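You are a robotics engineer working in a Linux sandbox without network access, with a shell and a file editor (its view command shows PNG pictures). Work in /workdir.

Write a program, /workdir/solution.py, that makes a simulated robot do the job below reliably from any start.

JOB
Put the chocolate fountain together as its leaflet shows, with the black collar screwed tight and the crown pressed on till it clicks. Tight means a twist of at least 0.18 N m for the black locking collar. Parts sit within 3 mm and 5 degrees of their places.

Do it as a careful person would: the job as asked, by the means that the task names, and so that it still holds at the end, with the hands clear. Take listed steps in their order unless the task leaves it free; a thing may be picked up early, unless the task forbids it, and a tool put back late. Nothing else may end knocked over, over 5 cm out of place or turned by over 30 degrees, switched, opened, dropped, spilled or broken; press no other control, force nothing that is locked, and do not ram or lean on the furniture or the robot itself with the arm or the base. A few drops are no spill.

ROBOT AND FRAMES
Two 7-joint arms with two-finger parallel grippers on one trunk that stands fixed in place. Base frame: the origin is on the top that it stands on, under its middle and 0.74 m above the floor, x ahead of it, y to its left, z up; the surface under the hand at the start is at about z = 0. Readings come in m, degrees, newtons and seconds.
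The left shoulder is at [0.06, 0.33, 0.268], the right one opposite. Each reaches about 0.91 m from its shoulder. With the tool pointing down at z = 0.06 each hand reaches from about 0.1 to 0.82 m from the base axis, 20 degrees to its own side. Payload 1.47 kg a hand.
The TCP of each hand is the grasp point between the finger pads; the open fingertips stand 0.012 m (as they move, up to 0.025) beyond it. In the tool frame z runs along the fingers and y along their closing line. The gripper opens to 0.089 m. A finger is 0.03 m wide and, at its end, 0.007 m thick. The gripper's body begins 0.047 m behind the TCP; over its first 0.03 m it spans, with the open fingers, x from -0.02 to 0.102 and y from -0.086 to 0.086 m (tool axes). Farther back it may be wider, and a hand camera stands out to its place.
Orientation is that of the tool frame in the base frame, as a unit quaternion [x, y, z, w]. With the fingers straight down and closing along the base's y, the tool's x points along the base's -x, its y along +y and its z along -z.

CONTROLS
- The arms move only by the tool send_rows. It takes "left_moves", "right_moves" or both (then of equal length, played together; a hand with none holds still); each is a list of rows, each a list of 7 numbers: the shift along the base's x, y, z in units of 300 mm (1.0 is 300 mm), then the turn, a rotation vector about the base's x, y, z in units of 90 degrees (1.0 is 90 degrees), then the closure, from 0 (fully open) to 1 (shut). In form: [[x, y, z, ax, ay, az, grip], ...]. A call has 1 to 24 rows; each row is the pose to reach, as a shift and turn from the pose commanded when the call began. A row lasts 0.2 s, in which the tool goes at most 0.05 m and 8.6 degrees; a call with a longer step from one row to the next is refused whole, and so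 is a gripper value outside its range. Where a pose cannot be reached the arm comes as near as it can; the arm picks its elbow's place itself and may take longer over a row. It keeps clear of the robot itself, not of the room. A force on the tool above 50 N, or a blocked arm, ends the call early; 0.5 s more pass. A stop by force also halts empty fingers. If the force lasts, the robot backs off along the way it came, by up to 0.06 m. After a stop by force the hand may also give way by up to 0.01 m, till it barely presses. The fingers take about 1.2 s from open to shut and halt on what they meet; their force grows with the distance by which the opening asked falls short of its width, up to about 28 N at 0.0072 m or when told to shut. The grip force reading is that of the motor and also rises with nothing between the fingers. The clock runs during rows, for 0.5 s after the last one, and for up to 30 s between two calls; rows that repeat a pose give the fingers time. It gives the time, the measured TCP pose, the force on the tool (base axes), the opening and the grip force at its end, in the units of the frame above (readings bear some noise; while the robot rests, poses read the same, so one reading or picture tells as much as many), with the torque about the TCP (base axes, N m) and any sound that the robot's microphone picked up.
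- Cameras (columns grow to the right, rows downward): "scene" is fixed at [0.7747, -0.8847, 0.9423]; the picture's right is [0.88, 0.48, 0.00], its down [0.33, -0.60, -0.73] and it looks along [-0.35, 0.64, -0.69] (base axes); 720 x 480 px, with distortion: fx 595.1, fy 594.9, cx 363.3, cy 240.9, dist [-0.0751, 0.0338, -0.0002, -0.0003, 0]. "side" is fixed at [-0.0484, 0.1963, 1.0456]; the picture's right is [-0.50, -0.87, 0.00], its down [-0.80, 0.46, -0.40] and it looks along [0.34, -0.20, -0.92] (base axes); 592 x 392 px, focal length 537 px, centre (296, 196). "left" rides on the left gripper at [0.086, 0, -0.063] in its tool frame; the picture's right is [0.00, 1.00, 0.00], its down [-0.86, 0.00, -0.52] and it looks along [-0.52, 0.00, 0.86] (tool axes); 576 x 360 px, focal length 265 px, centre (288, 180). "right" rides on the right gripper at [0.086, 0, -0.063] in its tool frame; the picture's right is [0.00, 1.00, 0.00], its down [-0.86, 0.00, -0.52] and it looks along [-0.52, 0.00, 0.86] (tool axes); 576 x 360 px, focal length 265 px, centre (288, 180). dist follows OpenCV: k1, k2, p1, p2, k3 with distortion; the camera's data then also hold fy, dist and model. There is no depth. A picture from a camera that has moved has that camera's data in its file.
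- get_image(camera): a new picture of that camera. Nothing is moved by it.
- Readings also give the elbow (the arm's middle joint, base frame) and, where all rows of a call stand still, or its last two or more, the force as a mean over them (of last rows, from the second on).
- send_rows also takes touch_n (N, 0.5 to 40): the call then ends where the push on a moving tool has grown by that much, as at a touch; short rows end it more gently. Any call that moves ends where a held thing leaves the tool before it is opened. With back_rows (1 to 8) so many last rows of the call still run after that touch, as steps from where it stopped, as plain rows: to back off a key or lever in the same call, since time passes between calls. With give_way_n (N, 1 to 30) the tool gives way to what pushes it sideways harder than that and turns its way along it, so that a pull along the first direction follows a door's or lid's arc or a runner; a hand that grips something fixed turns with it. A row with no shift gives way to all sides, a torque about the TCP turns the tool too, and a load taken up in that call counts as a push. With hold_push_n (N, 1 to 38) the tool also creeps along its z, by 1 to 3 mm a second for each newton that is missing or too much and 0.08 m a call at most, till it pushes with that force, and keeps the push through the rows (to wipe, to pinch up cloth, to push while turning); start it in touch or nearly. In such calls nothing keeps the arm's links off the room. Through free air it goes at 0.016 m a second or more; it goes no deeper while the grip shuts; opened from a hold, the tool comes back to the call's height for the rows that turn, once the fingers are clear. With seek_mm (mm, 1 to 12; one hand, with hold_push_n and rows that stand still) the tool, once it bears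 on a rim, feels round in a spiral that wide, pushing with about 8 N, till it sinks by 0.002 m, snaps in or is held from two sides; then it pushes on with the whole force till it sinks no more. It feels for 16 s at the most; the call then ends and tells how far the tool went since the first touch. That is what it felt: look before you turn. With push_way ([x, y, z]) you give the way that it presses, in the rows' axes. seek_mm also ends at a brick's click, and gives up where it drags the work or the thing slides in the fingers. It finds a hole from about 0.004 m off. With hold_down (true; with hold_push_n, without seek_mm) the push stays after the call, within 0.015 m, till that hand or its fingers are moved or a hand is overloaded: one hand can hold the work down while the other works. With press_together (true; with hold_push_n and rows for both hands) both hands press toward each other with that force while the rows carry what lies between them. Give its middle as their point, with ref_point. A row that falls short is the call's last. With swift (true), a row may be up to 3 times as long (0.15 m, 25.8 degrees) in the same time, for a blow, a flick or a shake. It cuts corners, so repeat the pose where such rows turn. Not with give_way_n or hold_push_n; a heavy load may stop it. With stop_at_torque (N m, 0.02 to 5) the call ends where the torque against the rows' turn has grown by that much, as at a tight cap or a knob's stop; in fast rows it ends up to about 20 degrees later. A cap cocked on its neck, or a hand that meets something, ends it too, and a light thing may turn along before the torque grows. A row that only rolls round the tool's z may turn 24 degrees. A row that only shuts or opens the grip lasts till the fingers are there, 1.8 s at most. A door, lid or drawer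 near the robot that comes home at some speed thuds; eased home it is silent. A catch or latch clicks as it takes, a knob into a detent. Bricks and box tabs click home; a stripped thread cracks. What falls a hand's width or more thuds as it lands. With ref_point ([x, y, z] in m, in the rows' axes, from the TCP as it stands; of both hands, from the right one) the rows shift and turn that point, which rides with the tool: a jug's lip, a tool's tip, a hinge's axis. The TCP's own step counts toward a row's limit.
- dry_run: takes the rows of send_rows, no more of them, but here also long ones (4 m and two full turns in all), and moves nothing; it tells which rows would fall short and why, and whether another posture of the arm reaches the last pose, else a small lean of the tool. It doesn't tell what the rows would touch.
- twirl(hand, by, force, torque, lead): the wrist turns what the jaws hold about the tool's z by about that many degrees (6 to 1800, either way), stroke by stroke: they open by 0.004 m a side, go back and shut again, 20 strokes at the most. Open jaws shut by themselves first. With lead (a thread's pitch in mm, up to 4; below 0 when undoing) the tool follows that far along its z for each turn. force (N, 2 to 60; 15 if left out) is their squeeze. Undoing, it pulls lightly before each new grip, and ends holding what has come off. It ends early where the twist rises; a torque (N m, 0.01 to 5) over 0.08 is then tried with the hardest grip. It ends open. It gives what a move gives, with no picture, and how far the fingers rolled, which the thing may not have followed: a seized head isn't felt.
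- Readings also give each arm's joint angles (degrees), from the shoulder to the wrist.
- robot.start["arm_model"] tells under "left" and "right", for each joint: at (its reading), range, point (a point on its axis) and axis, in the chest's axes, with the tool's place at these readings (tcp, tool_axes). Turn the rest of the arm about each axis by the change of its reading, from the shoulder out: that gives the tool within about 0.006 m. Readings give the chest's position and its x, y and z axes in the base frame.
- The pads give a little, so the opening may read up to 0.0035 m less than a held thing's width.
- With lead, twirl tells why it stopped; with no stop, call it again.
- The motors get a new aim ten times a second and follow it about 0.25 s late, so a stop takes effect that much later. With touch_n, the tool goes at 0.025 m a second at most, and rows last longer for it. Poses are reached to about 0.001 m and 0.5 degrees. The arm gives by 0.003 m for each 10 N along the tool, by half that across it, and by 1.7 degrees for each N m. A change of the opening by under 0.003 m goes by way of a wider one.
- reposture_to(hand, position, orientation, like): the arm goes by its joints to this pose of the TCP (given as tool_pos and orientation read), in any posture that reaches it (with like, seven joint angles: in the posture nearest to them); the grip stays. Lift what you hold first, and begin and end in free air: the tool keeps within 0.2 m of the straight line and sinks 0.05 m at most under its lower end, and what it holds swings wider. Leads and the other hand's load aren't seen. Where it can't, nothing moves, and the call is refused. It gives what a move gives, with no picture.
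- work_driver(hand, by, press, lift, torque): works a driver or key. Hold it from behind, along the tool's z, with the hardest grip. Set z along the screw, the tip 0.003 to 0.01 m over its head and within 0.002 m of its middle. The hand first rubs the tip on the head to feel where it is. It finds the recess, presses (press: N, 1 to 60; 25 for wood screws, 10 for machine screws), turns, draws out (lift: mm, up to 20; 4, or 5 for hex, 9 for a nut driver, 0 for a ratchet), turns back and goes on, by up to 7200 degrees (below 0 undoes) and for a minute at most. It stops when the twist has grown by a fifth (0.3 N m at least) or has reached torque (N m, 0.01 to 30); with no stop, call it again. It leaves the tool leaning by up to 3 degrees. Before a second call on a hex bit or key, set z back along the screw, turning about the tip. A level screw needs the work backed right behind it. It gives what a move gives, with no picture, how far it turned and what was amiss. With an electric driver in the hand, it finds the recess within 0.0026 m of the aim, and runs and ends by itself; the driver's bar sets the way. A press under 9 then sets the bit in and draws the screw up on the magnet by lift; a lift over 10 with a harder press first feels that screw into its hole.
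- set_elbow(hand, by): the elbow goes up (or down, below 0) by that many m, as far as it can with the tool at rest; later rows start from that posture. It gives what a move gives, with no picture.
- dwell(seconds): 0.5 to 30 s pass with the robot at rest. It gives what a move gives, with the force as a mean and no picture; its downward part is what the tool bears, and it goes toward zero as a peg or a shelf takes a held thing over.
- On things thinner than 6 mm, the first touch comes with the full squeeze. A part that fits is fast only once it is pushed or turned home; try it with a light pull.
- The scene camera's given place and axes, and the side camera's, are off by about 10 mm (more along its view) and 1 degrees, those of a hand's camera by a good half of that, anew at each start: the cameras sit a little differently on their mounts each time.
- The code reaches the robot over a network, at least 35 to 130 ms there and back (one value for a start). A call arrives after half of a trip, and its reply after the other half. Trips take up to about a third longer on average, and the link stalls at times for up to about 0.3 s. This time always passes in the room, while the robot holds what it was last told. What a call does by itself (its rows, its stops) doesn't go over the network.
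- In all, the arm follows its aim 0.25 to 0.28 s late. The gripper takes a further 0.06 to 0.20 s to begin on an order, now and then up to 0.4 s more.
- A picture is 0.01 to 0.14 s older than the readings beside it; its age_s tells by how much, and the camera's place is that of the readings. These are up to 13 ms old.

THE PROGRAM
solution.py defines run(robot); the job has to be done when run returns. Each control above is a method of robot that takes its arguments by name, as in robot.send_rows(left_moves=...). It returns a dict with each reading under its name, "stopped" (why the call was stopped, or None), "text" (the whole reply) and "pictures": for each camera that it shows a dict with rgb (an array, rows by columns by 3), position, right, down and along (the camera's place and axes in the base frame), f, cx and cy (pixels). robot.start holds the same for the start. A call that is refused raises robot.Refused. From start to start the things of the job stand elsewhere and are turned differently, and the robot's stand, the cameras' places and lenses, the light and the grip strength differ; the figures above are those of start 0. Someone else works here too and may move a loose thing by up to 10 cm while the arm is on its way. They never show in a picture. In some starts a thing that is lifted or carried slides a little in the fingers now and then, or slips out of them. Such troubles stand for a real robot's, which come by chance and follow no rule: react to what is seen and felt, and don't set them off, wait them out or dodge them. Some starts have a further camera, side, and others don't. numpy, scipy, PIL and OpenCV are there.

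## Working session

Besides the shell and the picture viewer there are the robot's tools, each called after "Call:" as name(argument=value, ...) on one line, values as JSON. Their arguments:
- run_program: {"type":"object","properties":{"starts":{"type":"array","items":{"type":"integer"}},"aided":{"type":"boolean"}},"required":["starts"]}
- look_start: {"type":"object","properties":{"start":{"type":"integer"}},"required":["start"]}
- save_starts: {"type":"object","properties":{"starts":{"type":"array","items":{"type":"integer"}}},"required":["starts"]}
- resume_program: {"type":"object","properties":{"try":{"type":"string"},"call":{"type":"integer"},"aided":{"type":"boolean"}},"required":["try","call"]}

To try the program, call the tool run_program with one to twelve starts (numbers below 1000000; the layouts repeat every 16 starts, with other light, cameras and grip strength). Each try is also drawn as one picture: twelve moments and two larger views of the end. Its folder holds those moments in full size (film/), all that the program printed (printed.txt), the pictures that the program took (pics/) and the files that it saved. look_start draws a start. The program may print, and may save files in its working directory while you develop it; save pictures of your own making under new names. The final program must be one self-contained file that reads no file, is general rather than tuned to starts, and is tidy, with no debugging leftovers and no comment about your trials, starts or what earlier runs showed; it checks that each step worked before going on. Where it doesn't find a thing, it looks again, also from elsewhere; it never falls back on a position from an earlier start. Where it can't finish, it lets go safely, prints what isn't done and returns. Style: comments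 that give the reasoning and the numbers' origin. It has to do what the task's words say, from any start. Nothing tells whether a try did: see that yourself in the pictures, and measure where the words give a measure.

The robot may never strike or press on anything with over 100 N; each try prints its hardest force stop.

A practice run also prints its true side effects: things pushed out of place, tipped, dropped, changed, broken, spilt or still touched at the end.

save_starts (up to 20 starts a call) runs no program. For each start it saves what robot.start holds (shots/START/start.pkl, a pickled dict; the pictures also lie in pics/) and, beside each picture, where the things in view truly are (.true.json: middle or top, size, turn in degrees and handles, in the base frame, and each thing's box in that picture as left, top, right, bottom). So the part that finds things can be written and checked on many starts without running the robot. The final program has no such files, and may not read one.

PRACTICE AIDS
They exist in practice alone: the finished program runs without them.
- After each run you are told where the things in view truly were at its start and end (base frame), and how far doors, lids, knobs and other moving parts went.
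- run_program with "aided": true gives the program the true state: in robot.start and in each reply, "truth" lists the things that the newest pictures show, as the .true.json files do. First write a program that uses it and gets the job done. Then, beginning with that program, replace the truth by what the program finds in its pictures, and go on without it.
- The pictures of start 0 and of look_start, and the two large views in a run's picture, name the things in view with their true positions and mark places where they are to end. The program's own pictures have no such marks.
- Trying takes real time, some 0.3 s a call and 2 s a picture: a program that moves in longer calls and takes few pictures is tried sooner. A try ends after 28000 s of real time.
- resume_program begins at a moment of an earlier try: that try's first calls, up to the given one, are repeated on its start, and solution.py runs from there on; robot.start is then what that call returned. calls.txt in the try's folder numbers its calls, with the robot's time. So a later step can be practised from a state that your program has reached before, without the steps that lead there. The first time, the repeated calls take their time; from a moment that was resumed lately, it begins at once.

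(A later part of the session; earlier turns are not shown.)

Call:
run_program(starts=[71,72,73,74,75,76,77,78,79,80,81,82], aided=true)

```text
start 71: the program ran to its end; ended at 683 s after 325 calls; force stops 0; side effects: none; picture: runs/030_start71/film.png
truly, at the start (base frame, m): red sealing ring middle [0.27, 0.127, 0.019], turned -90.0 degrees; steel chocolate basin middle [0.43, 0.202, 0.026], turned -90.0 degrees; cream auger middle [0.275, -0.108, 0.073], turned -90.0 degrees; stepped steel tower middle [0.064, -0.172, 0.021], turned 97.0 degrees; large steel tier middle [0.45, -0.173, 0.025], turned -90.0 degrees; medium steel tier middle [0.445, -0.326, 0.024], turned -90.0 degrees; small steel tier middle [0.2, -0.281, 0.021], turned -26.0 degrees; black locking collar middle [0.179, 0.179, 0.008], turned -8.0 degrees; brown crown cup middle [0.224, 0.333, 0.021], turned -114.0 degrees; chocolate fountain base middle [0.38, 0.002, 0.069], turned -90.0 degrees; teal fountain board middle [0.375, 0.002, 0.011], turned -90.0 degrees; chocolate fountain leaflet middle [0.645, 0.016, 0.133], turned -90.0 degrees
truly, at the end (base frame, m): red sealing ring middle [0.385, 0.002, 0.087], turned -106.0 degrees; steel chocolate basin middle [0.385, 0.003, 0.106], turned -90.0 degrees; cream auger middle [0.385, 0.002, 0.173], turned -75.0 degrees; stepped steel tower middle [0.385, 0.003, 0.168], turned -90.0 degrees; large steel tier middle [0.385, 0.003, 0.138], turned -74.0 degrees; medium steel tier middle [0.385, 0.003, 0.177], turned -74.0 degrees; small steel tier middle [0.385, 0.003, 0.212], turned -31.0 degrees; black locking collar middle [0.385, 0.002, 0.1], turned -16.0 degrees; brown crown cup middle [0.385, 0.003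, 0.243], turned -135.0 degrees
While fitting the medium tier: the part slipped out of the fingers.
While fitting the medium tier: the part slipped out of the fingers.
The fountain is put together: the collar is tight and the crown has clicked.

start 72: the program ran to its end; ended at 693 s after 329 calls; force stops 0; side effects: none; picture: runs/030_start72/film.png
truly, at the start (base frame, m): red sealing ring middle [0.27, 0.177, 0.019], turned -90.0 degrees; steel chocolate basin middle [0.43, 0.252, 0.026], turned -90.0 degrees; cream auger middle [0.275, -0.058, 0.073], turned -90.0 degrees; stepped steel tower middle [0.071, -0.163, 0.022], turned -94.0 degrees; large steel tier middle [0.45, -0.123, 0.025], turned -90.0 degrees; medium steel tier middle [0.445, -0.276, 0.024], turned -90.0 degrees; small steel tier middle [0.218, -0.307, 0.023], turned 55.0 degrees; black locking collar middle [0.2, 0.393, 0.013], turned -168.0 degrees; brown crown cup middle [0.2, 0.293, 0.018], turned -90.0 degrees; chocolate fountain base middle [0.38, 0.052, 0.069], turned -90.0 degrees; teal fountain board middle [0.375, 0.052, 0.011], turned -90.0 degrees; chocolate fountain leaflet middle [0.644, 0.052, 0.133], turned -90.0 degrees
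truly, at the end (base frame, m): red sealing ring middle [0.384, 0.052, 0.087], turned -120.0 degrees; steel chocolate basin middle [0.385, 0.052, 0.106], turned -175.0 degrees; cream auger middle [0.385, 0.051, 0.173], turned -74.0 degrees; stepped steel tower middle [0.384, 0.051, 0.168], turned 99.0 degrees; large steel tier middle [0.385, 0.051, 0.138], turned -75.0 degrees; medium steel tier middle [0.384, 0.051, 0.177], turned -75.0 degrees; small steel tier middle [0.384, 0.051, 0.212], turned -19.0 degrees; black locking collar middle [0.385, 0.052, 0.1], turned -79.0 degrees; brown crown cup middle [0.384, 0.051, 0.243], turned -104.0 degrees
While fitting the basin: the part slipped out of the fingers.
While fitting the basin: the part slipped out of the fingers.
The fountain is put together: the collar is tight and the crown has clicked.

start 73: the program ran to its end; ended at 659 s after 310 calls; force stops 0; side effects: none; picture: runs/030_start73/film.png
truly, at the start (base frame, m): red sealing ring middle [0.27, 0.127, 0.019], turned -90.0 degrees; steel chocolate basin middle [0.43, 0.202, 0.026], turned -90.0 degrees; cream auger middle [0.275, -0.108, 0.073], turned -90.0 degrees; stepped steel tower middle [0.109, -0.118, 0.022], turned -102.0 degrees; large steel tier middle [0.45, -0.173, 0.025], turned -90.0 degrees; medium steel tier middle [0.445, -0.326, 0.024], turned -90.0 degrees; small steel tier middle [0.189, -0.071, 0.02], turned -69.0 degrees; black locking collar middle [0.184, 0.144, 0.008], turned -130.0 degrees; brown crown cup middle [0.213, 0.299, 0.021], turned 124.0 degrees; chocolate fountain base middle [0.38, 0.002, 0.069], turned -90.0 degrees; teal fountain board middle [0.375, 0.002, 0.011], turned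 -90.0 degrees; chocolate fountain leaflet middle [0.644, 0.002, 0.133], turned -90.0 degrees
truly, at the end (base frame, m): red sealing ring middle [0.385, 0.003, 0.087], turned -120.0 degrees; steel chocolate basin middle [0.386, 0.002, 0.106], turned -103.0 degrees; cream auger middle [0.385, 0.001, 0.173], turned -60.0 degrees; stepped steel tower middle [0.385, 0.002, 0.168], turned 14.0 degrees; large steel tier middle [0.385, 0.002, 0.138], turned -77.0 degrees; medium steel tier middle [0.385, 0.002, 0.177], turned -75.0 degrees; small steel tier middle [0.385, 0.002, 0.212], turned -68.0 degrees; black locking collar middle [0.385, 0.002, 0.1], turned 173.0 degrees; brown crown cup middle [0.385, 0.002, 0.243], turned 169.0 degrees
The fountain is put together: the collar is tight and the crown has clicked.

start 74: the program ran to its end; ended at 755 s after 348 calls; force stops 0; side effects: none; picture: runs/030_start74/film.png
truly, at the start (base frame, m): red sealing ring middle [0.27, 0.127, 0.019], turned -90.0 degrees; steel chocolate basin middle [0.43, 0.202, 0.026], turned -90.0 degrees; cream auger middle [0.275, -0.108, 0.073], turned -90.0 degrees; stepped steel tower middle [0.233, -0.217, 0.084], turned -115.0 degrees; large steel tier middle [0.45, -0.173, 0.025], turned -90.0 degrees; medium steel tier middle [0.445, -0.326, 0.024], turned -90.0 degrees; small steel tier middle [0.215, -0.36, 0.023], turned -134.0 degrees; black locking collar middle [0.143, 0.046, 0.008], turned 5.0 degrees; brown crown cup middle [0.234, 0.352, 0.021], turned -148.0 degrees; chocolate fountain base middle [0.38, 0.002, 0.069], turned -90.0 degrees; teal fountain board middle [0.375, 0.002, 0.011], turned -90.0 degrees; chocolate fountain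 leaflet middle [0.644, 0.002, 0.133], turned -90.0 degrees
truly, at the end (base frame, m): red sealing ring middle [0.384, 0.002, 0.087], turned -122.0 degrees; steel chocolate basin middle [0.385, 0.003, 0.106], turned -91.0 degrees; cream auger middle [0.384, 0.002, 0.173], turned -65.0 degrees; stepped steel tower middle [0.383, 0.002, 0.168], turned -163.0 degrees; large steel tier middle [0.383, 0.003, 0.138], turned -61.0 degrees; medium steel tier middle [0.383, 0.002, 0.177], turned -75.0 degrees; small steel tier middle [0.383, 0.002, 0.212], turned -158.0 degrees; black locking collar middle [0.385, 0.002, 0.1], turned -70.0 degrees; brown crown cup middle [0.383, 0.002, 0.243], turned -58.0 degrees
While fitting the collar: neither arm can take the collar from where it lies.
While fitting the small tier: the small tier lies otherwise than it seemed.
The fountain is put together: the collar is tight and the crown has clicked.

start 75: the program ran to its end; ended at 809 s after 400 calls; force stops 0; side effects: none; picture: runs/030_start75/film.png
truly, at the start (base frame, m): red sealing ring middle [0.27, 0.077, 0.019], turned -90.0 degrees; steel chocolate basin middle [0.43, 0.152, 0.026], turned -90.0 degrees; cream auger middle [0.275, -0.158, 0.073], turned -90.0 degrees; stepped steel tower middle [0.252, -0.38, 0.084], turned -126.0 degrees; large steel tier middle [0.45, -0.223, 0.025], turned -90.0 degrees; medium steel tier middle [0.445, -0.376, 0.024], turned -90.0 degrees; small steel tier middle [0.181, -0.057, 0.019], turned 171.0 degrees; black locking collar middle [0.123, 0.106, 0.008], turned -63.0 degrees; brown crown cup middle [0.196, 0.253, 0.017], turned 3.0 degrees; chocolate fountain base middle [0.38, -0.048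, 0.069], turned -90.0 degrees; teal fountain board middle [0.375, -0.048, 0.011], turned -90.0 degrees; chocolate fountain leaflet middle [0.644, -0.048, 0.133], turned -90.0 degrees
truly, at the end (base frame, m): red sealing ring middle [0.384, -0.048, 0.087], turned -104.0 degrees; steel chocolate basin middle [0.384, -0.047, 0.106], turned -87.0 degrees; cream auger middle [0.385, -0.047, 0.173], turned -62.0 degrees; stepped steel tower middle [0.385, -0.047, 0.168], turned -20.0 degrees; large steel tier middle [0.384, -0.047, 0.138], turned -47.0 degrees; medium steel tier middle [0.384, -0.047, 0.177], turned -48.0 degrees; small steel tier middle [0.385, -0.047, 0.212], turned -144.0 degrees; brown crown cup middle [0.385, -0.047, 0.243], turned -72.0 degrees
While fitting the basin: the part slipped out of the fingers.
While fitting the collar: reposture_to was refused: it found no way there; nothing moved.
While fitting the crown: the crown lies otherwise than it seemed.
The fountain is put together: the collar is tight and the crown has clicked.

start 76: the program ran to its end; ended at 597 s after 289 calls; force stops 0; side effects: none; picture: runs/030_start76/film.png
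truly, at the start (base frame, m): red sealing ring middle [0.27, 0.127, 0.019], turned -90.0 degrees; steel chocolate basin middle [0.43, 0.202, 0.026], turned -90.0 degrees; cream auger middle [0.275, -0.108, 0.073], turned -90.0 degrees; stepped steel tower middle [0.078, -0.073, 0.021], turned 83.0 degrees; large steel tier middle [0.45, -0.173, 0.025], turned -90.0 degrees; medium steel tier middle [0.445, -0.326, 0.024], turned -90.0 degrees; small steel tier middle [0.197, -0.281, 0.021], turned 66.0 degrees; black locking collar middle [0.166, -0.017, 0.008], turned -95.0 degrees; brown crown cup middle [0.219, 0.238, 0.021], turned -22.0 degrees; chocolate fountain base middle [0.38, 0.002, 0.069], turned -90.0 degrees; teal fountain board middle [0.375, 0.002, 0.011], turned -90.0 degrees; chocolate fountain leaflet middle [0.645, 0.029, 0.133], turned -90.0 degrees
truly, at the end (base frame, m): red sealing ring middle [0.385, 0.002, 0.087], turned -121.0 degrees; steel chocolate basin middle [0.384, 0.002, 0.106], turned -90.0 degrees; cream auger middle [0.385, 0.001, 0.173], turned -45.0 degrees; stepped steel tower middle [0.386, 0.002, 0.168], turned 40.0 degrees; large steel tier middle [0.385, 0.003, 0.138], turned -75.0 degrees; medium steel tier middle [0.385, 0.002, 0.177], turned -73.0 degrees; small steel tier middle [0.386, 0.002, 0.212], turned 55.0 degrees; black locking collar middle [0.385, 0.002, 0.1], turned -56.0 degrees; brown crown cup middle [0.386, 0.002, 0.243], turned -67.0 degrees
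The fountain is put together: the collar is tight and the crown has clicked.

start 77: the program ran to its end; ended at 503 s after 214 calls; force stops 0; side effects: none; picture: runs/030_start77/film.png
truly, at the start (base frame, m): red sealing ring middle [0.27, 0.127, 0.019], turned -90.0 degrees; steel chocolate basin middle [0.43, 0.202, 0.026], turned -90.0 degrees; cream auger middle [0.275, -0.108, 0.073], turned -90.0 degrees; stepped steel tower middle [0.066, -0.183, 0.022], turned 96.0 degrees; large steel tier middle [0.45, -0.173, 0.025], turned -90.0 degrees; medium steel tier middle [0.445, -0.326, 0.024], turned -90.0 degrees; small steel tier middle [0.234, -0.319, 0.023], turned 167.0 degrees; black locking collar middle [0.245, 0.23, 0.017], turned -49.0 degrees; brown crown cup middle [0.239, 0.369, 0.021], turned 2.0 degrees; chocolate fountain base middle [0.38, 0.002, 0.069], turned -90.0 degrees; chocolate fountain leaflet middle [0.644, 0.002, 0.133], turned -90.0 degrees; teal fountain board middle [0.375, 0.002, 0.011], turned -90.0 degrees
truly, at the end (base frame, m): red sealing ring middle [0.384, 0.002, 0.087], turned -109.0 degrees; steel chocolate basin middle [0.385, 0.001, 0.106], turned -110.0 degrees; cream auger middle [0.385, 0.002, 0.173], turned -75.0 degrees; stepped steel tower middle [0.067, -0.218, 0.022], turned -125.0 degrees; large steel tier middle [0.45, -0.173, 0.025], turned -90.0 degrees; medium steel tier middle [0.445, -0.326, 0.024], turned -90.0 degrees; small steel tier middle [0.234, -0.319, 0.023], turned 167.0 degrees; black locking collar middle [0.384, 0.002, 0.1], turned -16.0 degrees; brown crown cup middle [0.239, 0.369, 0.021], turned 2.0 degrees; teal fountain board middle [0.375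, 0.002, 0.011], turned -90.0 degrees; chocolate fountain base middle [0.379, 0.002, 0.069], turned -94.0 degrees
While fitting the tower: the part slipped out of the fingers.
While fitting the tower: the fingers met something at the tower.
While fitting the tower: the left arm finds no free way.
While fitting the tower: the left arm finds no free way.
While fitting the tower: the left arm finds no free way.
While fitting the tower: the left arm finds no free way.
While fitting the tower: the left arm finds no free way.
While fitting the tower: the left arm finds no free way.
While fitting the tower: the left arm finds no free way.
While fitting the tower: the left arm finds no free way.
Not done, as the tower could not be fitted: tower, large tier, medium tier, small tier, crown.

start 78: the program ran to its end; ended at 641 s after 311 calls; force stops 0; side effects: none; picture: runs/030_start78/film.png
truly, at the start (base frame, m): red sealing ring middle [0.22, 0.177, 0.019], turned -90.0 degrees; steel chocolate basin middle [0.38, 0.252, 0.026], turned -90.0 degrees; cream auger middle [0.225, -0.058, 0.073], turned -90.0 degrees; stepped steel tower middle [0.033, -0.141, 0.021], turned 94.0 degrees; large steel tier middle [0.4, -0.123, 0.025], turned -90.0 degrees; medium steel tier middle [0.395, -0.276, 0.024], turned -90.0 degrees; small steel tier middle [0.185, -0.287, 0.023], turned -62.0 degrees; black locking collar middle [0.109, 0.066, 0.008], turned -151.0 degrees; brown crown cup middle [0.151, 0.254, 0.019], turned 83.0 degrees; chocolate fountain base middle [0.33, 0.052, 0.069], turned -90.0 degrees; chocolate fountain leaflet middle [0.599, 0.047, 0.133], turned -90.0 degrees; teal fountain board middle [0.325, 0.052, 0.011],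 turned -90.0 degrees
truly, at the end (base frame, m): red sealing ring middle [0.334, 0.051, 0.087], turned -107.0 degrees; steel chocolate basin middle [0.334, 0.052, 0.106], turned -90.0 degrees; cream auger middle [0.335, 0.052, 0.173], turned -59.0 degrees; stepped steel tower middle [0.335, 0.051, 0.168], turned -71.0 degrees; large steel tier middle [0.336, 0.051, 0.138], turned -91.0 degrees; medium steel tier middle [0.336, 0.051, 0.177], turned -60.0 degrees; small steel tier middle [0.335, 0.051, 0.212], turned 178.0 degrees; black locking collar middle [0.335, 0.052, 0.1], turned 154.0 degrees; brown crown cup middle [0.335, 0.051, 0.243], turned -6.0 degrees
The fountain is put together: the collar is tight and the crown has clicked.

start 79: the program ran to its end; ended at 628 s after 297 calls; force stops 0; side effects: none; picture: runs/030_start79/film.png
truly, at the start (base frame, m): red sealing ring middle [0.27, 0.077, 0.019], turned -90.0 degrees; steel chocolate basin middle [0.43, 0.152, 0.026], turned -90.0 degrees; cream auger middle [0.275, -0.158, 0.073], turned -90.0 degrees; stepped steel tower middle [0.221, -0.245, 0.084], turned -20.0 degrees; large steel tier middle [0.45, -0.223, 0.025], turned -90.0 degrees; medium steel tier middle [0.445, -0.376, 0.024], turned -90.0 degrees; small steel tier middle [0.238, -0.375, 0.023], turned -175.0 degrees; black locking collar middle [0.155, -0.133, 0.008], turned -34.0 degrees; brown crown cup middle [0.172, 0.056, 0.012], turned -83.0 degrees; chocolate fountain base middle [0.38, -0.048, 0.069], turned -90.0 degrees; chocolate fountain leaflet middle [0.644, -0.048, 0.133], turned -90.0 degrees; teal fountain board middle [0.375, -0.048, 0.011], turned -90.0 degrees
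truly, at the end (base frame, m): red sealing ring middle [0.384, -0.047, 0.087], turned -107.0 degrees; steel chocolate basin middle [0.383, -0.047, 0.106], turned -119.0 degrees; cream auger middle [0.384, -0.048, 0.173], turned -75.0 degrees; stepped steel tower middle [0.384, -0.048, 0.168], turned -64.0 degrees; large steel tier middle [0.383, -0.048, 0.138], turned -47.0 degrees; medium steel tier middle [0.384, -0.048, 0.177], turned -45.0 degrees; small steel tier middle [0.384, -0.048, 0.212], turned 125.0 degrees; black locking collar middle [0.384, -0.047, 0.1], turned -13.0 degrees; brown crown cup middle [0.384, -0.048, 0.243], turned -92.0 degrees
While fitting the basin: the part slipped out of the fingers.
While fitting the basin: reposture_to was refused: it found no way there; nothing moved.
The fountain is put together: the collar is tight and the crown has clicked.

start 80: the program ran to its end; ended at 1084 s after 473 calls; force stops 0; side effects: none; picture: runs/030_start80/film.png
truly, at the start (base frame, m): red sealing ring middle [0.27, 0.127, 0.019], turned -90.0 degrees; steel chocolate basin middle [0.43, 0.202, 0.026], turned -90.0 degrees; cream auger middle [0.275, -0.108, 0.073], turned -90.0 degrees; stepped steel tower middle [0.075, -0.118, 0.021], turned 91.0 degrees; large steel tier middle [0.45, -0.173, 0.025], turned -90.0 degrees; medium steel tier middle [0.445, -0.326, 0.024], turned -90.0 degrees; small steel tier middle [0.3, -0.313, 0.023], turned -90.0 degrees; black locking collar middle [0.195, 0.092, 0.012], turned 161.0 degrees; brown crown cup middle [0.231, 0.368, 0.021], turned -109.0 degrees; chocolate fountain base middle [0.38, 0.002, 0.069], turned -90.0 degrees; teal fountain board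 middle [0.375, 0.002, 0.011], turned -90.0 degrees; chocolate fountain leaflet middle [0.644, 0.002, 0.133], turned -90.0 degrees
truly, at the end (base frame, m): red sealing ring middle [0.387, -0.001, 0.087], turned -111.0 degrees; steel chocolate basin middle [0.387, -0.002, 0.106], turned -84.0 degrees; cream auger middle [0.387, -0.001, 0.173], turned -46.0 degrees; stepped steel tower middle [0.386, 0.0, 0.168], turned 167.0 degrees; large steel tier middle [0.386, 0.0, 0.138], turned -61.0 degrees; medium steel tier middle [0.386, -0.001, 0.177], turned -79.0 degrees; small steel tier middle [0.386, 0.0, 0.212], turned -42.0 degrees; black locking collar middle [0.387, -0.001, 0.1], turned 104.0 degrees; brown crown cup middle [0.386, 0.0, 0.243], turned -63.0 degrees
While fitting the collar: the collar is not seen in its place.
While fitting the collar: the collar lies otherwise than it seemed.
While fitting the collar: neither arm can take the collar from where it lies.
While fitting the collar: the collar lies otherwise than it seemed.
While fitting the collar: neither arm can take the collar from where it lies.
While fitting the tower: the tower is not where it was.
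While fitting the large tier: the part slipped out of the fingers.
While fitting the crown: neither arm can take the crown from where it lies.
The fountain is put together: the collar is tight and the crown has clicked.

start 81: the program ran to its end; ended at 703 s after 331 calls; force stops 0; side effects: none; picture: runs/030_start81/film.png
truly, at the start (base frame, m): red sealing ring middle [0.22, 0.177, 0.019], turned -90.0 degrees; steel chocolate basin middle [0.38, 0.252, 0.026], turned -90.0 degrees; cream auger middle [0.225, -0.058, 0.073], turned -90.0 degrees; stepped steel tower middle [0.026, -0.071, 0.021], turned -94.0 degrees; large steel tier middle [0.4, -0.123, 0.025], turned -90.0 degrees; medium steel tier middle [0.395, -0.276, 0.024], turned -90.0 degrees; small steel tier middle [0.15, -0.178, 0.021], turned 94.0 degrees; black locking collar middle [0.041, 0.209, 0.008], turned 65.0 degrees; brown crown cup middle [0.187, 0.067, 0.021], turned 78.0 degrees; chocolate fountain base middle [0.33, 0.052, 0.069], turned -90.0 degrees; teal fountain board middle [0.325, 0.052, 0.011], turned -90.0 degrees; chocolate fountain leaflet middle [0.594, 0.052, 0.133], turned -90.0 degrees
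truly, at the end (base frame, m): red sealing ring middle [0.335, 0.051, 0.087], turned -120.0 degrees; steel chocolate basin middle [0.335, 0.052, 0.106], turned -90.0 degrees; cream auger middle [0.335, 0.052, 0.173], turned -103.0 degrees; stepped steel tower middle [0.336, 0.052, 0.168], turned -118.0 degrees; large steel tier middle [0.336, 0.052, 0.138], turned -75.0 degrees; medium steel tier middle [0.336, 0.052, 0.177], turned -90.0 degrees; small steel tier middle [0.336, 0.052, 0.212], turned 109.0 degrees; black locking collar middle [0.335, 0.052, 0.1], turned -155.0 degrees; brown crown cup middle [0.336, 0.052, 0.243], turned 78.0 degrees
While fitting the small tier: the small tier is not where it was.
The fountain is put together: the collar is tight and the crown has clicked.

start 82: the program ran to its end; ended at 605 s after 278 calls; force stops 0; side effects: none; picture: runs/030_start82/film.png
truly, at the start (base frame, m): red sealing ring middle [0.22, 0.127, 0.019], turned -90.0 degrees; steel chocolate basin middle [0.38, 0.202, 0.026], turned -90.0 degrees; cream auger middle [0.225, -0.108, 0.073], turned -90.0 degrees; stepped steel tower middle [0.123, 0.012, 0.075], turned 82.0 degrees; large steel tier middle [0.4, -0.173, 0.025], turned -90.0 degrees; medium steel tier middle [0.154, -0.197, 0.023], turned 173.0 degrees; small steel tier middle [0.182, -0.356, 0.023], turned 70.0 degrees; black locking collar middle [0.163, 0.369, 0.017], turned -173.0 degrees; brown crown cup middle [0.045, 0.174, 0.012], turned 41.0 degrees; chocolate fountain base middle [0.33, 0.002, 0.069], turned -90.0 degrees; chocolate fountain leaflet middle [0.594, 0.002, 0.133], turned -90.0 degrees; teal fountain board middle [0.325, 0.002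, 0.011], turned -90.0 degrees
truly, at the end (base frame, m): red sealing ring middle [0.335, 0.002, 0.087], turned -121.0 degrees; steel chocolate basin middle [0.336, 0.002, 0.106], turned -106.0 degrees; cream auger middle [0.335, 0.001, 0.173], turned -120.0 degrees; stepped steel tower middle [0.335, 0.001, 0.168], turned 37.0 degrees; large steel tier middle [0.335, 0.001, 0.138], turned -75.0 degrees; medium steel tier middle [0.335, 0.001, 0.177], turned -173.0 degrees; small steel tier middle [0.335, 0.001, 0.212], turned 26.0 degrees; black locking collar middle [0.335, 0.001, 0.1], turned 85.0 degrees; brown crown cup middle [0.335, 0.001, 0.243], turned 11.0 degrees
The fountain is put together: the collar is tight and the crown has clicked.
```

```bash
cd /workdir; python3 dev/sum.py 030 14
```

```text
== start71 OK 683s calls 325 pics 51 cpu 95: ring Rh(20)...(-1) .66 | basi Lh(8)...(-1) .73 | coll Rh(8)...(-0) .61 .56 | auge Lh(-0) .66 | towe Lh(-1) .53 | larg Rh(39).(2) .66 | medi RRRh(35)...(1) .52 | smal Lh(1) .63 | crow Rh(-3) .54
      326 . 136 send_rows left {'stop_at_torque': 0.25} 34.7 stopped in row 2 (left hand): the torque grew by the amount asked; the
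      424 track #29 False at [385.8 1.3 68.5] tilt 0.0 ERR [ 0.8 -0.7 -0.5] dt 0 (old)
      507 . 230 reposture_to right {} 0.0 {'stopped (right hand)': 'the held thing left the tool; the commanded pose is now the measured one'} stopped (right ha
      507 PRINT While fitting the medium tier: the part slipped out of the fingers.
      510 find medium tier
      540 . 249 reposture_to right {} 0.0 {'stopped (right hand)': 'the held thing left the tool; the commanded pose is now the measured one'} stopped (right ha
      540 PRINT While fitting the medium tier: the part slipped out of the fingers.
      543 find medium tier
== start72 OK 693s calls 329 pics 51 cpu 90: ring Rh(21)..(6).(-1) .74 | basi LLRh(6)..(-2) .69 | coll Rh(6).(1) .65 .49 | auge Lh(-0) .58 | towe Lh(-0) .51 | larg Rh(38)..(0) .70 | medi Rh(-0) .65 | smal Lh(31)..(-0) .62 | crow Rh(10)..(-2) .66
      149 . 85 send_rows left {} 0.0 stopped in row 10 (left hand): the held thing left the tool; the comma
      149 PRINT While fitting the basin: the part slipped out of the fingers.
      152 find basin
      190 . 107 send_rows left {} 0.0 stopped in row 6 (left hand): the held thing left the tool; the comman
      190 PRINT While fitting the basin: the part slipped out of the fingers.
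      193 find basin
      407 . 178 send_rows right {'stop_at_torque': 0.25} 34.7 stopped in row 3 (right hand): the torque grew by the amount asked; th
== start73 OK 659s calls 310 pics 49 cpu 87: ring Rh(21)..(9).(-1) .68 | basi Lh(12)...(3) .46 | coll Rh(-1) .57 .48 | auge Lh(14).....(-6) .61 | towe Lh(-6) .45 | larg Rh(39)..(2) .62 | medi Rh(1) .53 | smal Lhhh(29).....(-2) .56 | crow Rh(-3) .64
      334 . 135 send_rows left {'stop_at_torque': 0.25} 34.8 stopped in row 3 (left hand): the torque grew by the amount asked; the
      337 track #24 False at [385.8 1.6 68.5] tilt 0.0 ERR [ 0.8 -0.4 -0.5] dt 0
== start74 OK 755s calls 348 pics 54 cpu 206: ring Rh(22)..(1) .65 | basi Lh(-7) .57 | coll Rhh(-1) .53 .52 | auge Lh(20)..(18).(-0) .61 | towe Rh(46)..(26)..(14)..(-2) .60 | larg Rh(41)..(3) .64 | medi Rh(34)..(2) .57 | smal LLh(25)........h(24)...(14).....(11).(-3) .57 | crow Rh(9)...(-3) .62
      163 track #19 False at [383.7 2.6 68.5] tilt 0.0 ERR [-1.3 0.6 -0.5] dt 0
      188 PRINT While fitting the collar: neither arm can take the collar from where it lies.
      188 find collar
      396 . 150 send_rows left {'stop_at_torque': 0.25} 34.8 stopped in row 3 (left hand): the torque grew by the amount asked; the
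      399 track #30 False at [384.1 3.4 68.5] tilt 0.0 ERR [-0.9 0.7 -0.5] dt 0
      613 PRINT While fitting the small tier: the small tier lies otherwise than it seemed.
== start75 OK 809s calls 400 pics 61 cpu 107: ring Rh(21)........h(24)...(21).(15)..(-1) .66 | basi LLh(15)..(-2) .73 | coll Rhh(-91)Lh(8)....(-2) .51 .56 | auge Lh(-1) .57 | towe Rh(15)..(-1) .63 | larg Rhhh(0) .59 | medi Rh(3) .55 | smal Lh(30)...(-2) .62 | crow RRh(10)...(-2) .55
      183 . 101 reposture_to left {} 0.0 {'stopped (left hand)': 'the held thing left the tool; the commanded pose is now the measured one'} stopped (left hand)
      183 PRINT While fitting the basin: the part slipped out of the fingers.
      186 find basin
      317 PRINT While fitting the collar: reposture_to was refused: it found no way there; nothing moved.
      335 . 189 send_rows left {} 23.0 {'left hand out of reach, approached as far as the arm can': "row 3 (row 3: the arm would meet the robot's body; short by
      489 . 229 send_rows left {'stop_at_torque': 0.25} 34.7 stopped in row 3 (left hand): the torque grew by the amount asked; the
      756 PRINT While fitting the crown: the crown lies otherwise than it seemed.
== start76 OK 597s calls 289 pics 43 cpu 65: ring Rh(22)...(-2) .65 | basi Lh(6)..(-2) .67 | coll Lh(-2) .62 .58 | auge Lh(-0) .56 | towe Lh(14).(11)..(-2) .55 | larg Rh(2) .63 | medi Rh(35)...(2) .53 | smal Lh(33)..(0) .67 | crow Rh(7).(-2) .55
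      313 . 131 send_rows left {'stop_at_torque': 0.25} 35.5 stopped in row 4 (left hand): the torque grew by the amount asked; the
== start77 FAIL 503s calls 214 pics 33 cpu 133: ring Rh(23)....(21)...(1) .56 | basi Lh(16).(2) .68 | coll Rh(5).(-1) .58 .54 | auge Lh(18)...(15).(-1) .61 | towe LL
      327 . 138 send_rows left {'stop_at_torque': 0.25} 34.9 stopped in row 3 (left hand): the torque grew by the amount asked; the
      403 . 179 send_rows left {} 0.1 stopped in row 3 (left hand): the held thing left the tool; the comman
      403 PRINT While fitting the tower: the part slipped out of the fingers.
      406 find tower
      502 . 213 send_rows left {'touch_n': 5} 52.4 {'left hand out of reach, approached as far as the arm can': "row 6 (row 6: the arm would meet the robot's bo
      502 PRINT While fitting the tower: the fingers met something at the tower.
      503 PRINT While fitting the tower: the left arm finds no free way.
      503 PRINT While fitting the tower: the left arm finds no free way.
      503 PRINT While fitting the tower: the left arm finds no free way.
      503 PRINT While fitting the tower: the left arm finds no free way.
      503 PRINT While fitting the tower: the left arm finds no free way.
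      503 PRINT While fitting the tower: the left arm finds no free way.
      503 PRINT While fitting the tower: the left arm finds no free way.
      503 PRINT While fitting the tower: the left arm finds no free way.
== start78 OK 641s calls 311 pics 45 cpu 71: ring Rh(23)...(21)...(1) .63 | basi Lh(15)..(-0) .70 | coll Rh(-1) .57 .57 | auge Lh(-2) .61 | towe Lh(-1) .53 | larg Rh(39).(2) .64 | medi Rh(34)..(0) .62 | smal Lh(-1) .56 | crow Rhh(13)........(0) .46
      328 . 140 send_rows right {'stop_at_torque': 0.25} 34.8 stopped in row 3 (right hand): the torque grew by the amount asked; th
== start79 OK 628s calls 297 pics 47 cpu 85: ring Rh(21)..(-1) .70 | basi LLLh(-1) .69 | coll Lh(-1) .60 .64 | auge Lh(-2) .60 | towe Rh(0) .59 | larg Rh(38).(2) .67 | medi Rh(1) .58 | smal Lh(0) .66 | crow Rh(9)....(-4) .55
      151 . 82 send_rows left {} 0.0 stopped in row 2 (left hand): the held thing left the tool; the comman
      151 PRINT While fitting the basin: the part slipped out of the fingers.
      153 find basin
      177 PRINT While fitting the basin: reposture_to was refused: it found no way there; nothing moved.
      356 . 152 send_rows left {'stop_at_torque': 0.25} 34.7 stopped in row 3 (left hand): the torque grew by the amount asked; the
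== start80 OK 1084s calls 473 pics 84 cpu 459: ring Rh(21)...(3) .59 | basi Lh(1) .49 | coll Rh(-0) .60Rh(-1) .40Rh(-2) .33 .59 .55 | auge Lh(-5) .62 | towe LLh(-8) .45 | larg RRh(40)..(2) .65 | medi Rh(34)..(32).(3)... .56 | smal Lh(23)...(-9) .58 | crow Rh(-2) .68
      96 find crown
      223 . 116 send_rows left {} 22.7 {'left hand out of reach, approached as far as the arm can': 'row 3 (row 3: the arm is stretched; short by 0.013 m and 0.
      376 track #30 False at [384.6 1.6 68.5] tilt 0.0 ERR [ 0.6 -0.4 -0.5] dt 0
      382 track #31 False at [384.6 1.6 68.5] tilt 0.0 ERR [ 0.6 -0.4 -0.5] dt 0
      387 track #32 False at [384.6 1.6 68.5] tilt 0.0 ERR [ 0.6 -0.4 -0.5] dt 0
      387 PRINT While fitting the collar: the collar is not seen in its place.
      387 find collar
      427 MOVED ring [0.384, 0.002, 0.087] -> [0.385, 0.002, 0.152] tilt 4
      427 MOVED basin [0.384, 0.001, 0.107] -> [0.385, 0.002, 0.171] tilt 4
      427 MOVED base [0.379, 0.002, 0.069] -> [0.381, 0.0, 0.134] tilt 4
      427 track #37 False at [384.6 1.6 68.5] tilt 0.0 ERR [ -1.4 1. -65.5] dt -4
      439 MOVED ring [0.385, 0.002, 0.152] -> [0.389, 0.0, 0.087] tilt 0
      439 MOVED basin [0.385, 0.002, 0.171] -> [0.389, 0.0, 0.107] tilt 0
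      439 MOVED base [0.381, 0.0, 0.134] -> [0.384, 0.0, 0.069] tilt 0
== start81 OK 703s calls 331 pics 49 cpu 105: ring Rh(22)...(-1) .60 | basi Lh(6)...(-2) .67 | coll Rh(0) .58 .65 | auge Lh(17).(0) .60 | towe L(-56)Rh(15)..(-0) .62 | larg Rh(2) .59 | medi Rh(1) .50 | smal LLh(32).(0) .64 | crow Rh(9)....(-3) .53
      330 . 141 send_rows right {'stop_at_torque': 0.25} 34.7 stopped in row 3 (right hand): the torque grew by the amount asked; th
      431 MOVED tower [0.026, -0.071, 0.021] -> [0.356, 0.225, 0.031] tilt 94
      590 MOVED small tier [0.15, -0.178, 0.021] -> [0.097, -0.107, 0.014] tilt 0
      590 PRINT While fitting the small tier: the small tier is not where it was.
      590 find small tier
== start82 OK 605s calls 278 pics 43 cpu 70: ring Rh(21).(0) .64 | basi Lh(3)..(-1) .68 | coll Lh(-0) .67 .60 | auge Lh(13).....(10)..(-6) .59 | towe Rh(0) .65 | larg Rh(2) .66 | medi Lh(0) .67 | smal Lh(0) .65 | crow Rh(-2) .58
      317 . 125 send_rows right {'stop_at_torque': 0.25} 34.9 stopped in row 3 (right hand): the torque grew by the amount asked; th
```

```bash
cd /workdir; awk '/mount tower/{f=1} f' runs/030_start77/log.txt | cut -c1-260 | head -70
```

```text
 376  601  mount tower
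 379  609    chose left cost 205 lean 75 width 41.6 open 57.6 q [102.  22. -10. 128. -44.  25. -40.] goal [384.6   1.1  93. ] cpu 5
 394  624    confirm tower #27 True m 0.58 views 4 at [  65.9 -182.6   21.3] tilt 93.2 ERR [-0.1  0.4 -0.7] dt -1
 400  628    gripped gap 41.5 F [-0.4  0.7  1.2] grip 27.4
 403  631    . 179 send_rows left {} p [  71.  -178.1   68.8] F [ 0.1 -0.4 -0.1] T [ 0. -2.  0.] gap 0.1  stopped in row 3 (left hand): the held thing left the tool; the comman 
 403  631    PRINT While fitting the tower: the part slipped out of the fingers.
 403  631    recover
 406  633    find tower
 456  728      inspect tower
 473  743        confirm tower #31 True m 0.48 views 4 at [  67.1 -217.2   24. ] tilt 91.5 ERR [0.1 0.8 2. ] dt -2
 478  757    chose left cost 341 lean 75 width 36.4 open 52.4 q [110.  27. -14. 122. -32.  23. -52.] goal [384.6   1.1  93. ] cpu 6
 494  776    . 207 reposture_to left {} p [197.  -53.8  93.4] F [0.2 0.7 0.7] T [ 0.  3. -1.] gap 57.8   [-31.   0.  31.   0.   1.  -0.  -1.]
 496  778    . 208 reposture_to left {} p [ 69.4 -83.3 117.4] F [-0.4  0.3 -0.1] T [ 3. -1. -2.] gap 57.8   [-52.  -0.  52.   0.  -1.  -0.   1.]
 498  782    confirm tower #32 True m 0.61 views 4 at [  66.4 -217.5   21.2] tilt 93.2 ERR [-0.6  0.5 -0.8] dt -1
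 502  786    . 213 send_rows left {'touch_n': 5} p [  31.2 -211.5   39.9] F [-0.1  0.1  0.9] T [3. 2. 0.] gap 52.4 {'left hand out of reach, approached as far as the arm can': "row 6 (row 6: the arm would meet the robot's body; short by 0.006 m and 0.0 degrees
 502  786    TROUBLE in pick the fingers met something at the tower
 502  786    PRINT While fitting the tower: the fingers met something at the tower.
 502  786    recover
 503  793    TROUBLE in choose the left arm finds no free way
 503  793    PRINT While fitting the tower: the left arm finds no free way.
 503  793    recover
 503  800    TROUBLE in choose the left arm finds no free way
 503  800    PRINT While fitting the tower: the left arm finds no free way.
 503  800    recover
 503  808    TROUBLE in choose the left arm finds no free way
 503  808    PRINT While fitting the tower: the left arm finds no free way.
 503  808    recover
 503  813    TROUBLE in choose the left arm finds no free way
 503  813    PRINT While fitting the tower: the left arm finds no free way.
 503  813    recover
 503  822    TROUBLE in choose the left arm finds no free way
 503  822    PRINT While fitting the tower: the left arm finds no free way.
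 503  822    recover
 503  831    TROUBLE in choose the left arm finds no free way
 503  831    PRINT While fitting the tower: the left arm finds no free way.
 503  831    recover
 503  834    TROUBLE in choose the left arm finds no free way
 503  834    PRINT While fitting the tower: the left arm finds no free way.
 503  834    recover
 503  838    TROUBLE in choose the left arm finds no free way
 503  838    PRINT While fitting the tower: the left arm finds no free way.
 503  838    TROUBLE in mount the tower could not be fitted
 503  838  PRINT Not done, as the tower could not be fitted: tower, large tier, medium tier, small tier, crown.
 503  838  withdraw
 503  838    recover
 503  842  END calls 214 pics 33 cpu 133
 503  842  TRUE {'ring': (array([384.,   2.,  87.]), 0), 'basin': (array([385.,   1., 106.]), 0), 'auger': (array([385.,   2., 173.]), 0), 'tower': (array([  67., -218.,   22.]), 94), 'large tier': (array([ 450., -173.,   25.]), 0), 'medium tier': (array([ 445
```

View /workdir/runs/030_start77/film.png

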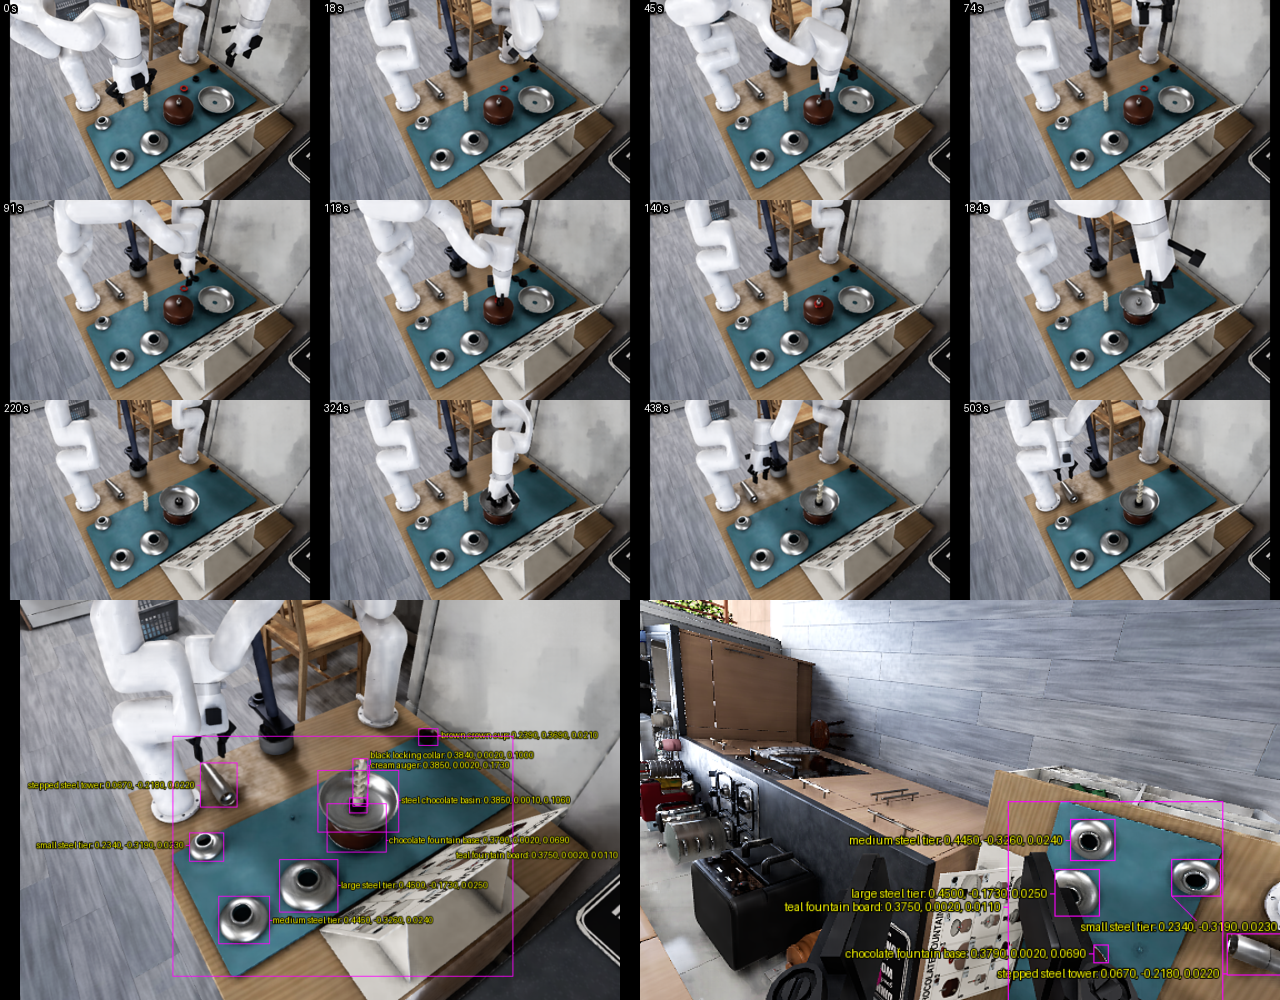

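```bash
cd /workdir; awk '/mount collar/{f=1} /mount auger/{f=0} f' runs/030_start80/log.txt | cut -c1-230 | head -90; grep -n "213\|214\|212" runs/030_start77/calls.txt | cut -c1-600 | tail -4
```

```text
 223  403  mount collar
 227  413    chose right cost 110 lean 0 width 35.2 open 51.2 q [ 45.  19.  32. 134. -49.  37. -64.] goal [389.    1.6  99. ] cpu 5
 237  422    confirm collar #26 True m 0.63 views 4 at [194.1  91.9  11.9] tilt 18.1 ERR [-0.9 -0.1 -0.1] dt 1
 243  428    gripped gap 35.2 F [ 0.4 -0.7  0.3] grip 27.8
 250  439    carried gap 35.2 q [ 21.   2.  24. 122.  -2.  56. -74.] F [-0.7  0.7  0. ]
 250  440    track #27 True at [385.    1.6  68.5] tilt 0.0 ERR [-0.  -0.4 -0.5] dt 0
 250  440    held collar #27 a 0.72 slide [-1.8 -0.1  1.6] [-1.  -0.5  0. ] at [391.3  -1.4 164.5] tilt 1.4 ERR [ 0.3 -0.4 -0.5] dt 1
 257  451    sank collar True off [-0.3 -0.4 -0.5]
 260  456    track #28 True at [384.6   1.6  68.5] tilt 0.0 ERR [-0.4 -0.4 -0.5] dt 0
 260  456    shows collar #28 True m 0.60 at [384.6   1.6 106.5] tilt 0.0 ERR [-0.4 -0.4  0.5] dt 0
 260  456    tighten
 268  464      . 141 reposture_to left {} p [383.6   1.5 187.2] F [0.1 0.6 1. ] T [ 1. -2. -2.] gap 22.7   [-25.  -0.  25.   0.  -1.  -0.   0.]
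 269  467      confirm collar #29 True m 0.58 views 1 at [384.1   3.8  99.5] tilt 2.1 ERR [-0.9  1.8 -6.5] dt 2
 326  543      . 147 twirl left {'by': 720, 'force': 15, 'torque': 0.25, 'lead': 2.0} p [384.5   2.7 128. ] F [-0.6 -0.4 -0.3] T [-1.  5. -1.] gap 54.0 {'fingers rolled': 720.0, 'strokes': 6}  
 367  640      . 149 twirl left {'by': 720, 'force': 15, 'torque': 0.25, 'lead': 2.0} p [384.4   1.9 135.5] F [-0.5 -0.2 -0.2] T [1. 0. 0.] gap 15.0 {'fingers rolled': 353.0, 'strokes': 5} it turns too hard, or the strokes slip, a
 376  665      track #30 False at [384.6   1.6  68.5] tilt 0.0 ERR [ 0.6 -0.4 -0.5] dt 0
 382  673      track #31 False at [384.6   1.6  68.5] tilt 0.0 ERR [ 0.6 -0.4 -0.5] dt 0
 387  680      track #32 False at [384.6   1.6  68.5] tilt 0.0 ERR [ 0.6 -0.4 -0.5] dt 0
 387  680      TROUBLE in tighten the collar is not seen in its place
 387  680    PRINT While fitting the collar: the collar is not seen in its place.
 387  680    recover
 387  680    find collar
 397  694      inspect collar
 403  700        confirm collar #35 True m 0.54 views 3 at [386.    2.7  97.6] tilt 11.3 ERR [ 2.   0.7 -5.4] dt 11
 406  715    chose right cost 182 lean 15 width 35.2 open 51.2 q [ 20.   9.  27. 126. -10.  49. -36.] goal [384.6   1.6  99. ] cpu 5
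 417  726    confirm collar #36 True m 0.52 views 4 at [385.2   1.4  99.1] tilt 3.9 ERR [ 1.2 -0.6 -3.9] dt 4
 423  732    gripped gap 35.7 F [-3.3  0.2  0.8] grip 28.7
 425  738    . 180 send_rows right {} p [385.2  -1.1 190.4] F [  0.    1.2 -16.1] T [-3.  5.  0.] gap 35.0   
 427  742    . 181 reposture_to right {} p [385.4   0.6 188.3] F [  0.   -0.9 -15.7] T [ 3.  3. -5.] gap 35.0   [ 4. -0. -4.  0.  1. -0. -1.]
 427  742    carried gap 35.0 q [ 23.   9.  29. 113. -17.  69. -45.] F [  0.   -0.9 -15.7]
 427  744    MOVED ring [0.384, 0.002, 0.087] -> [0.385, 0.002, 0.152] tilt 4
 427  744    MOVED basin [0.384, 0.001, 0.107] -> [0.385, 0.002, 0.171] tilt 4
 427  744    MOVED base [0.379, 0.002, 0.069] -> [0.381, 0.0, 0.134] tilt 4
 427  746    track #37 False at [384.6   1.6  68.5] tilt 0.0 ERR [ -1.4   1.  -65.5] dt -4
 427  746    held collar #37 a 0.43 slide [ 1.  -0.1 -3.5] [-0.  -2.7  0. ] at [383.9   3.8 168.4] tilt 2.7 ERR [-1.1  0.8  1.4] dt -1
 429  751    . 183 send_rows right {} p [386.2  -2.6 165.9] F [  0.5   0.1 -16.4] T [1. 0. 3.] gap 35.0   
 430  754    . 184 send_rows right {} p [386.1  -2.9 165.9] F [ -0.8  -0.4 -16.1] T [-2.  1.  0.] gap 35.0   
 435  766    . 185 send_rows right {'touch_n': 3} p [386.3  -2.4 124.5] F [  0.3  -0.5 -14.8] T [-2.  2.  0.] gap 35.0  stopped in row 22 (right hand): the force on the tool changed by as mu 
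 435  766    sank collar True off [ 0.1 -0.1 -1.4]
 439  772    MOVED ring [0.385, 0.002, 0.152] -> [0.389, 0.0, 0.087] tilt 0
 439  772    MOVED basin [0.385, 0.002, 0.171] -> [0.389, 0.0, 0.107] tilt 0
 439  772    MOVED base [0.381, 0.0, 0.134] -> [0.384, 0.0, 0.069] tilt 0
 439  772    track #38 True at [388.2  -0.   68.5] tilt 0.0 ERR [-0.8 -0.7 -0.5] dt 0
 439  772    shows collar #38 True m 0.40 at [388.2  -0.  106.5] tilt 0.0 ERR [-0.8 -0.   3.5] dt 0
 439  772    tighten
 447  780      confirm collar #39 True m 0.58 views 1 at [388.    2.2  95.6] tilt 1.3 ERR [-1.   2.2 -7.4] dt 1
 447  780      TROUBLE in tighten the collar lies otherwise than it seemed
 447  780    PRINT While fitting the collar: the collar lies otherwise than it seemed.
 447  780    recover
 451  926    TROUBLE in choose neither arm can take the collar from where it lies
 451  926    PRINT While fitting the collar: neither arm can take the collar from where it lies.
 451  926    recover
 451  926    find collar
 494  972      inspect collar
 499  979        confirm collar #42 True m 0.53 views 3 at [389.6   0.1  96.7] tilt 11.0 ERR [ 0.6  0.1 -6.3] dt 11
 504  988    chose right cost 189 lean 15 width 35.2 open 51.2 q [ 28.  10.  18. 124.  -7.  50. -24.] goal [388.2  -0.   99. ] cpu 3
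 511  999    confirm collar #43 True m 0.50 views 4 at [388.8   0.7 103.4] tilt 1.6 ERR [-0.2  0.7  0.4] dt 2
 517 1007    gripped gap 34.9 F [-3.5  0.4 -0.4] grip 27.8
 519 1016    . 216 send_rows right {} p [388.2  -1.1 196.6] F [  0.6  -0.4 -15.9] T [-4.  4.  1.] gap 34.9   
 520 1020    . 217 reposture_to right {} p [388.4  -1.4 188.8] F [  0.6   0.  -15.6] T [ 0. -2.  1.] gap 34.9   [-0.  0.  0. -0. -0.  0.  0.]
 520 1020    carried gap 34.9 q [ 35.  12.  15. 107. -10.  75. -22.] F [  0.6   0.  -15.6]
 520 1023    MOVED ring [0.389, 0.0, 0.087] -> [0.388, 0.0, 0.148] tilt 1
 520 1023    MOVED basin [0.389, 0.0, 0.107] -> [0.389, -0.001, 0.167] tilt 1
 520 1023    MOVED base [0.384, 0.0, 0.069] -> [0.383, 0.0, 0.13] tilt 1
 520 1025    track #44 False at [388.2  -0.   68.5] tilt 0.0 ERR [  0.2  -0.7 -61.5] dt -1
 520 1025    held collar #44 a 0.53 slide [ 1.3 -0.2  1.6] [ 0.6  1.8 -0.2] at [388.3   0.7 163.9] tilt 1.6 ERR [-0.7  0.7  0.9] dt 1
 522 1031    . 219 send_rows right {} p [387.6  -0.4 170.7] F [  0.1   0.6 -16.2] T [-2.  0.  1.] gap 34.9   
 524 1036    . 220 send_rows right {} p [387.3  -0.1 170.9] F [  0.2   0.7 -15.7] T [-1. -2.  0.] gap 34.9   
 529 1051    . 221 send_rows right {'touch_n': 3} p [388.3  -0.8 129. ] F [ -0.8  -2.3 -13.7] T [-6. -5. -3.] gap 34.9  stopped in row 22 (right hand): the force on the tool changed by as mu 
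 529 1051    sank collar True off [ 0.   0.7 -2.1]
 532 1058    MOVED ring [0.388, 0.0, 0.148] -> [0.387, -0.001, 0.087] tilt 0
 532 1058    MOVED basin [0.389, -0.001, 0.167] -> [0.387, -0.001, 0.107] tilt 0
 532 1058    MOVED base [0.383, 0.0, 0.13] -> [0.382, -0.001, 0.069] tilt 0
 532 1058    track #45 True at [386.6  -1.2  68.5] tilt 0.0 ERR [-0.4 -0.9 -0.5] dt 0
 532 1058    shows collar #45 False m 0.33 at [386.6  -1.2 106.5] tilt 0.0 ERR [-0.4 -0.2  3.5] dt 0
 539 1067    track #46 True at [386.2  -2.4  68.5] tilt 0.0 ERR [-0.8 -2.1 -0.5] dt 0
 539 1067    shows collar #46 True m 0.59 at [386.2  -2.4 106.5] tilt 0.0 ERR [-0.8 -1.4  3.5] dt 0
 539 1067    tighten
 548 1076      confirm collar #47 True m 0.56 views 1 at [386.1   1.   95.7] tilt 1.4 ERR [-0.9  2.  -7.3] dt 1
 548 1076      TROUBLE in tighten the collar lies otherwise than it seemed
 548 1076    PRINT While fitting the collar: the collar lies otherwise than it seemed.
 548 1076    recover
 554 1176    TROUBLE in choose neither arm can take the collar from where it lies
 554 1176    PRINT While fitting the collar: neither arm can take the collar from where it lies.
 554 1176    recover
 554 1176    find collar
 594 1207      inspect collar
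 604 1217        confirm collar #50 True m 0.54 views 3 at [388.4  -1.1 104.2] tilt 2.8 ERR [ 1.4 -0.1  1.2] dt 3
 604 1217    tighten
 612 1226      confirm collar #51 True m 0.50 views 4 at [387.7  -1.2 103.2] tilt 0.9 ERR [ 0.7 -0.2  0.2] dt 1
121:121 213.6 s send_rows
212:212 500.3 s send_rows
213:213 502.1 s send_rows
214:214 503.4 s send_rows
```

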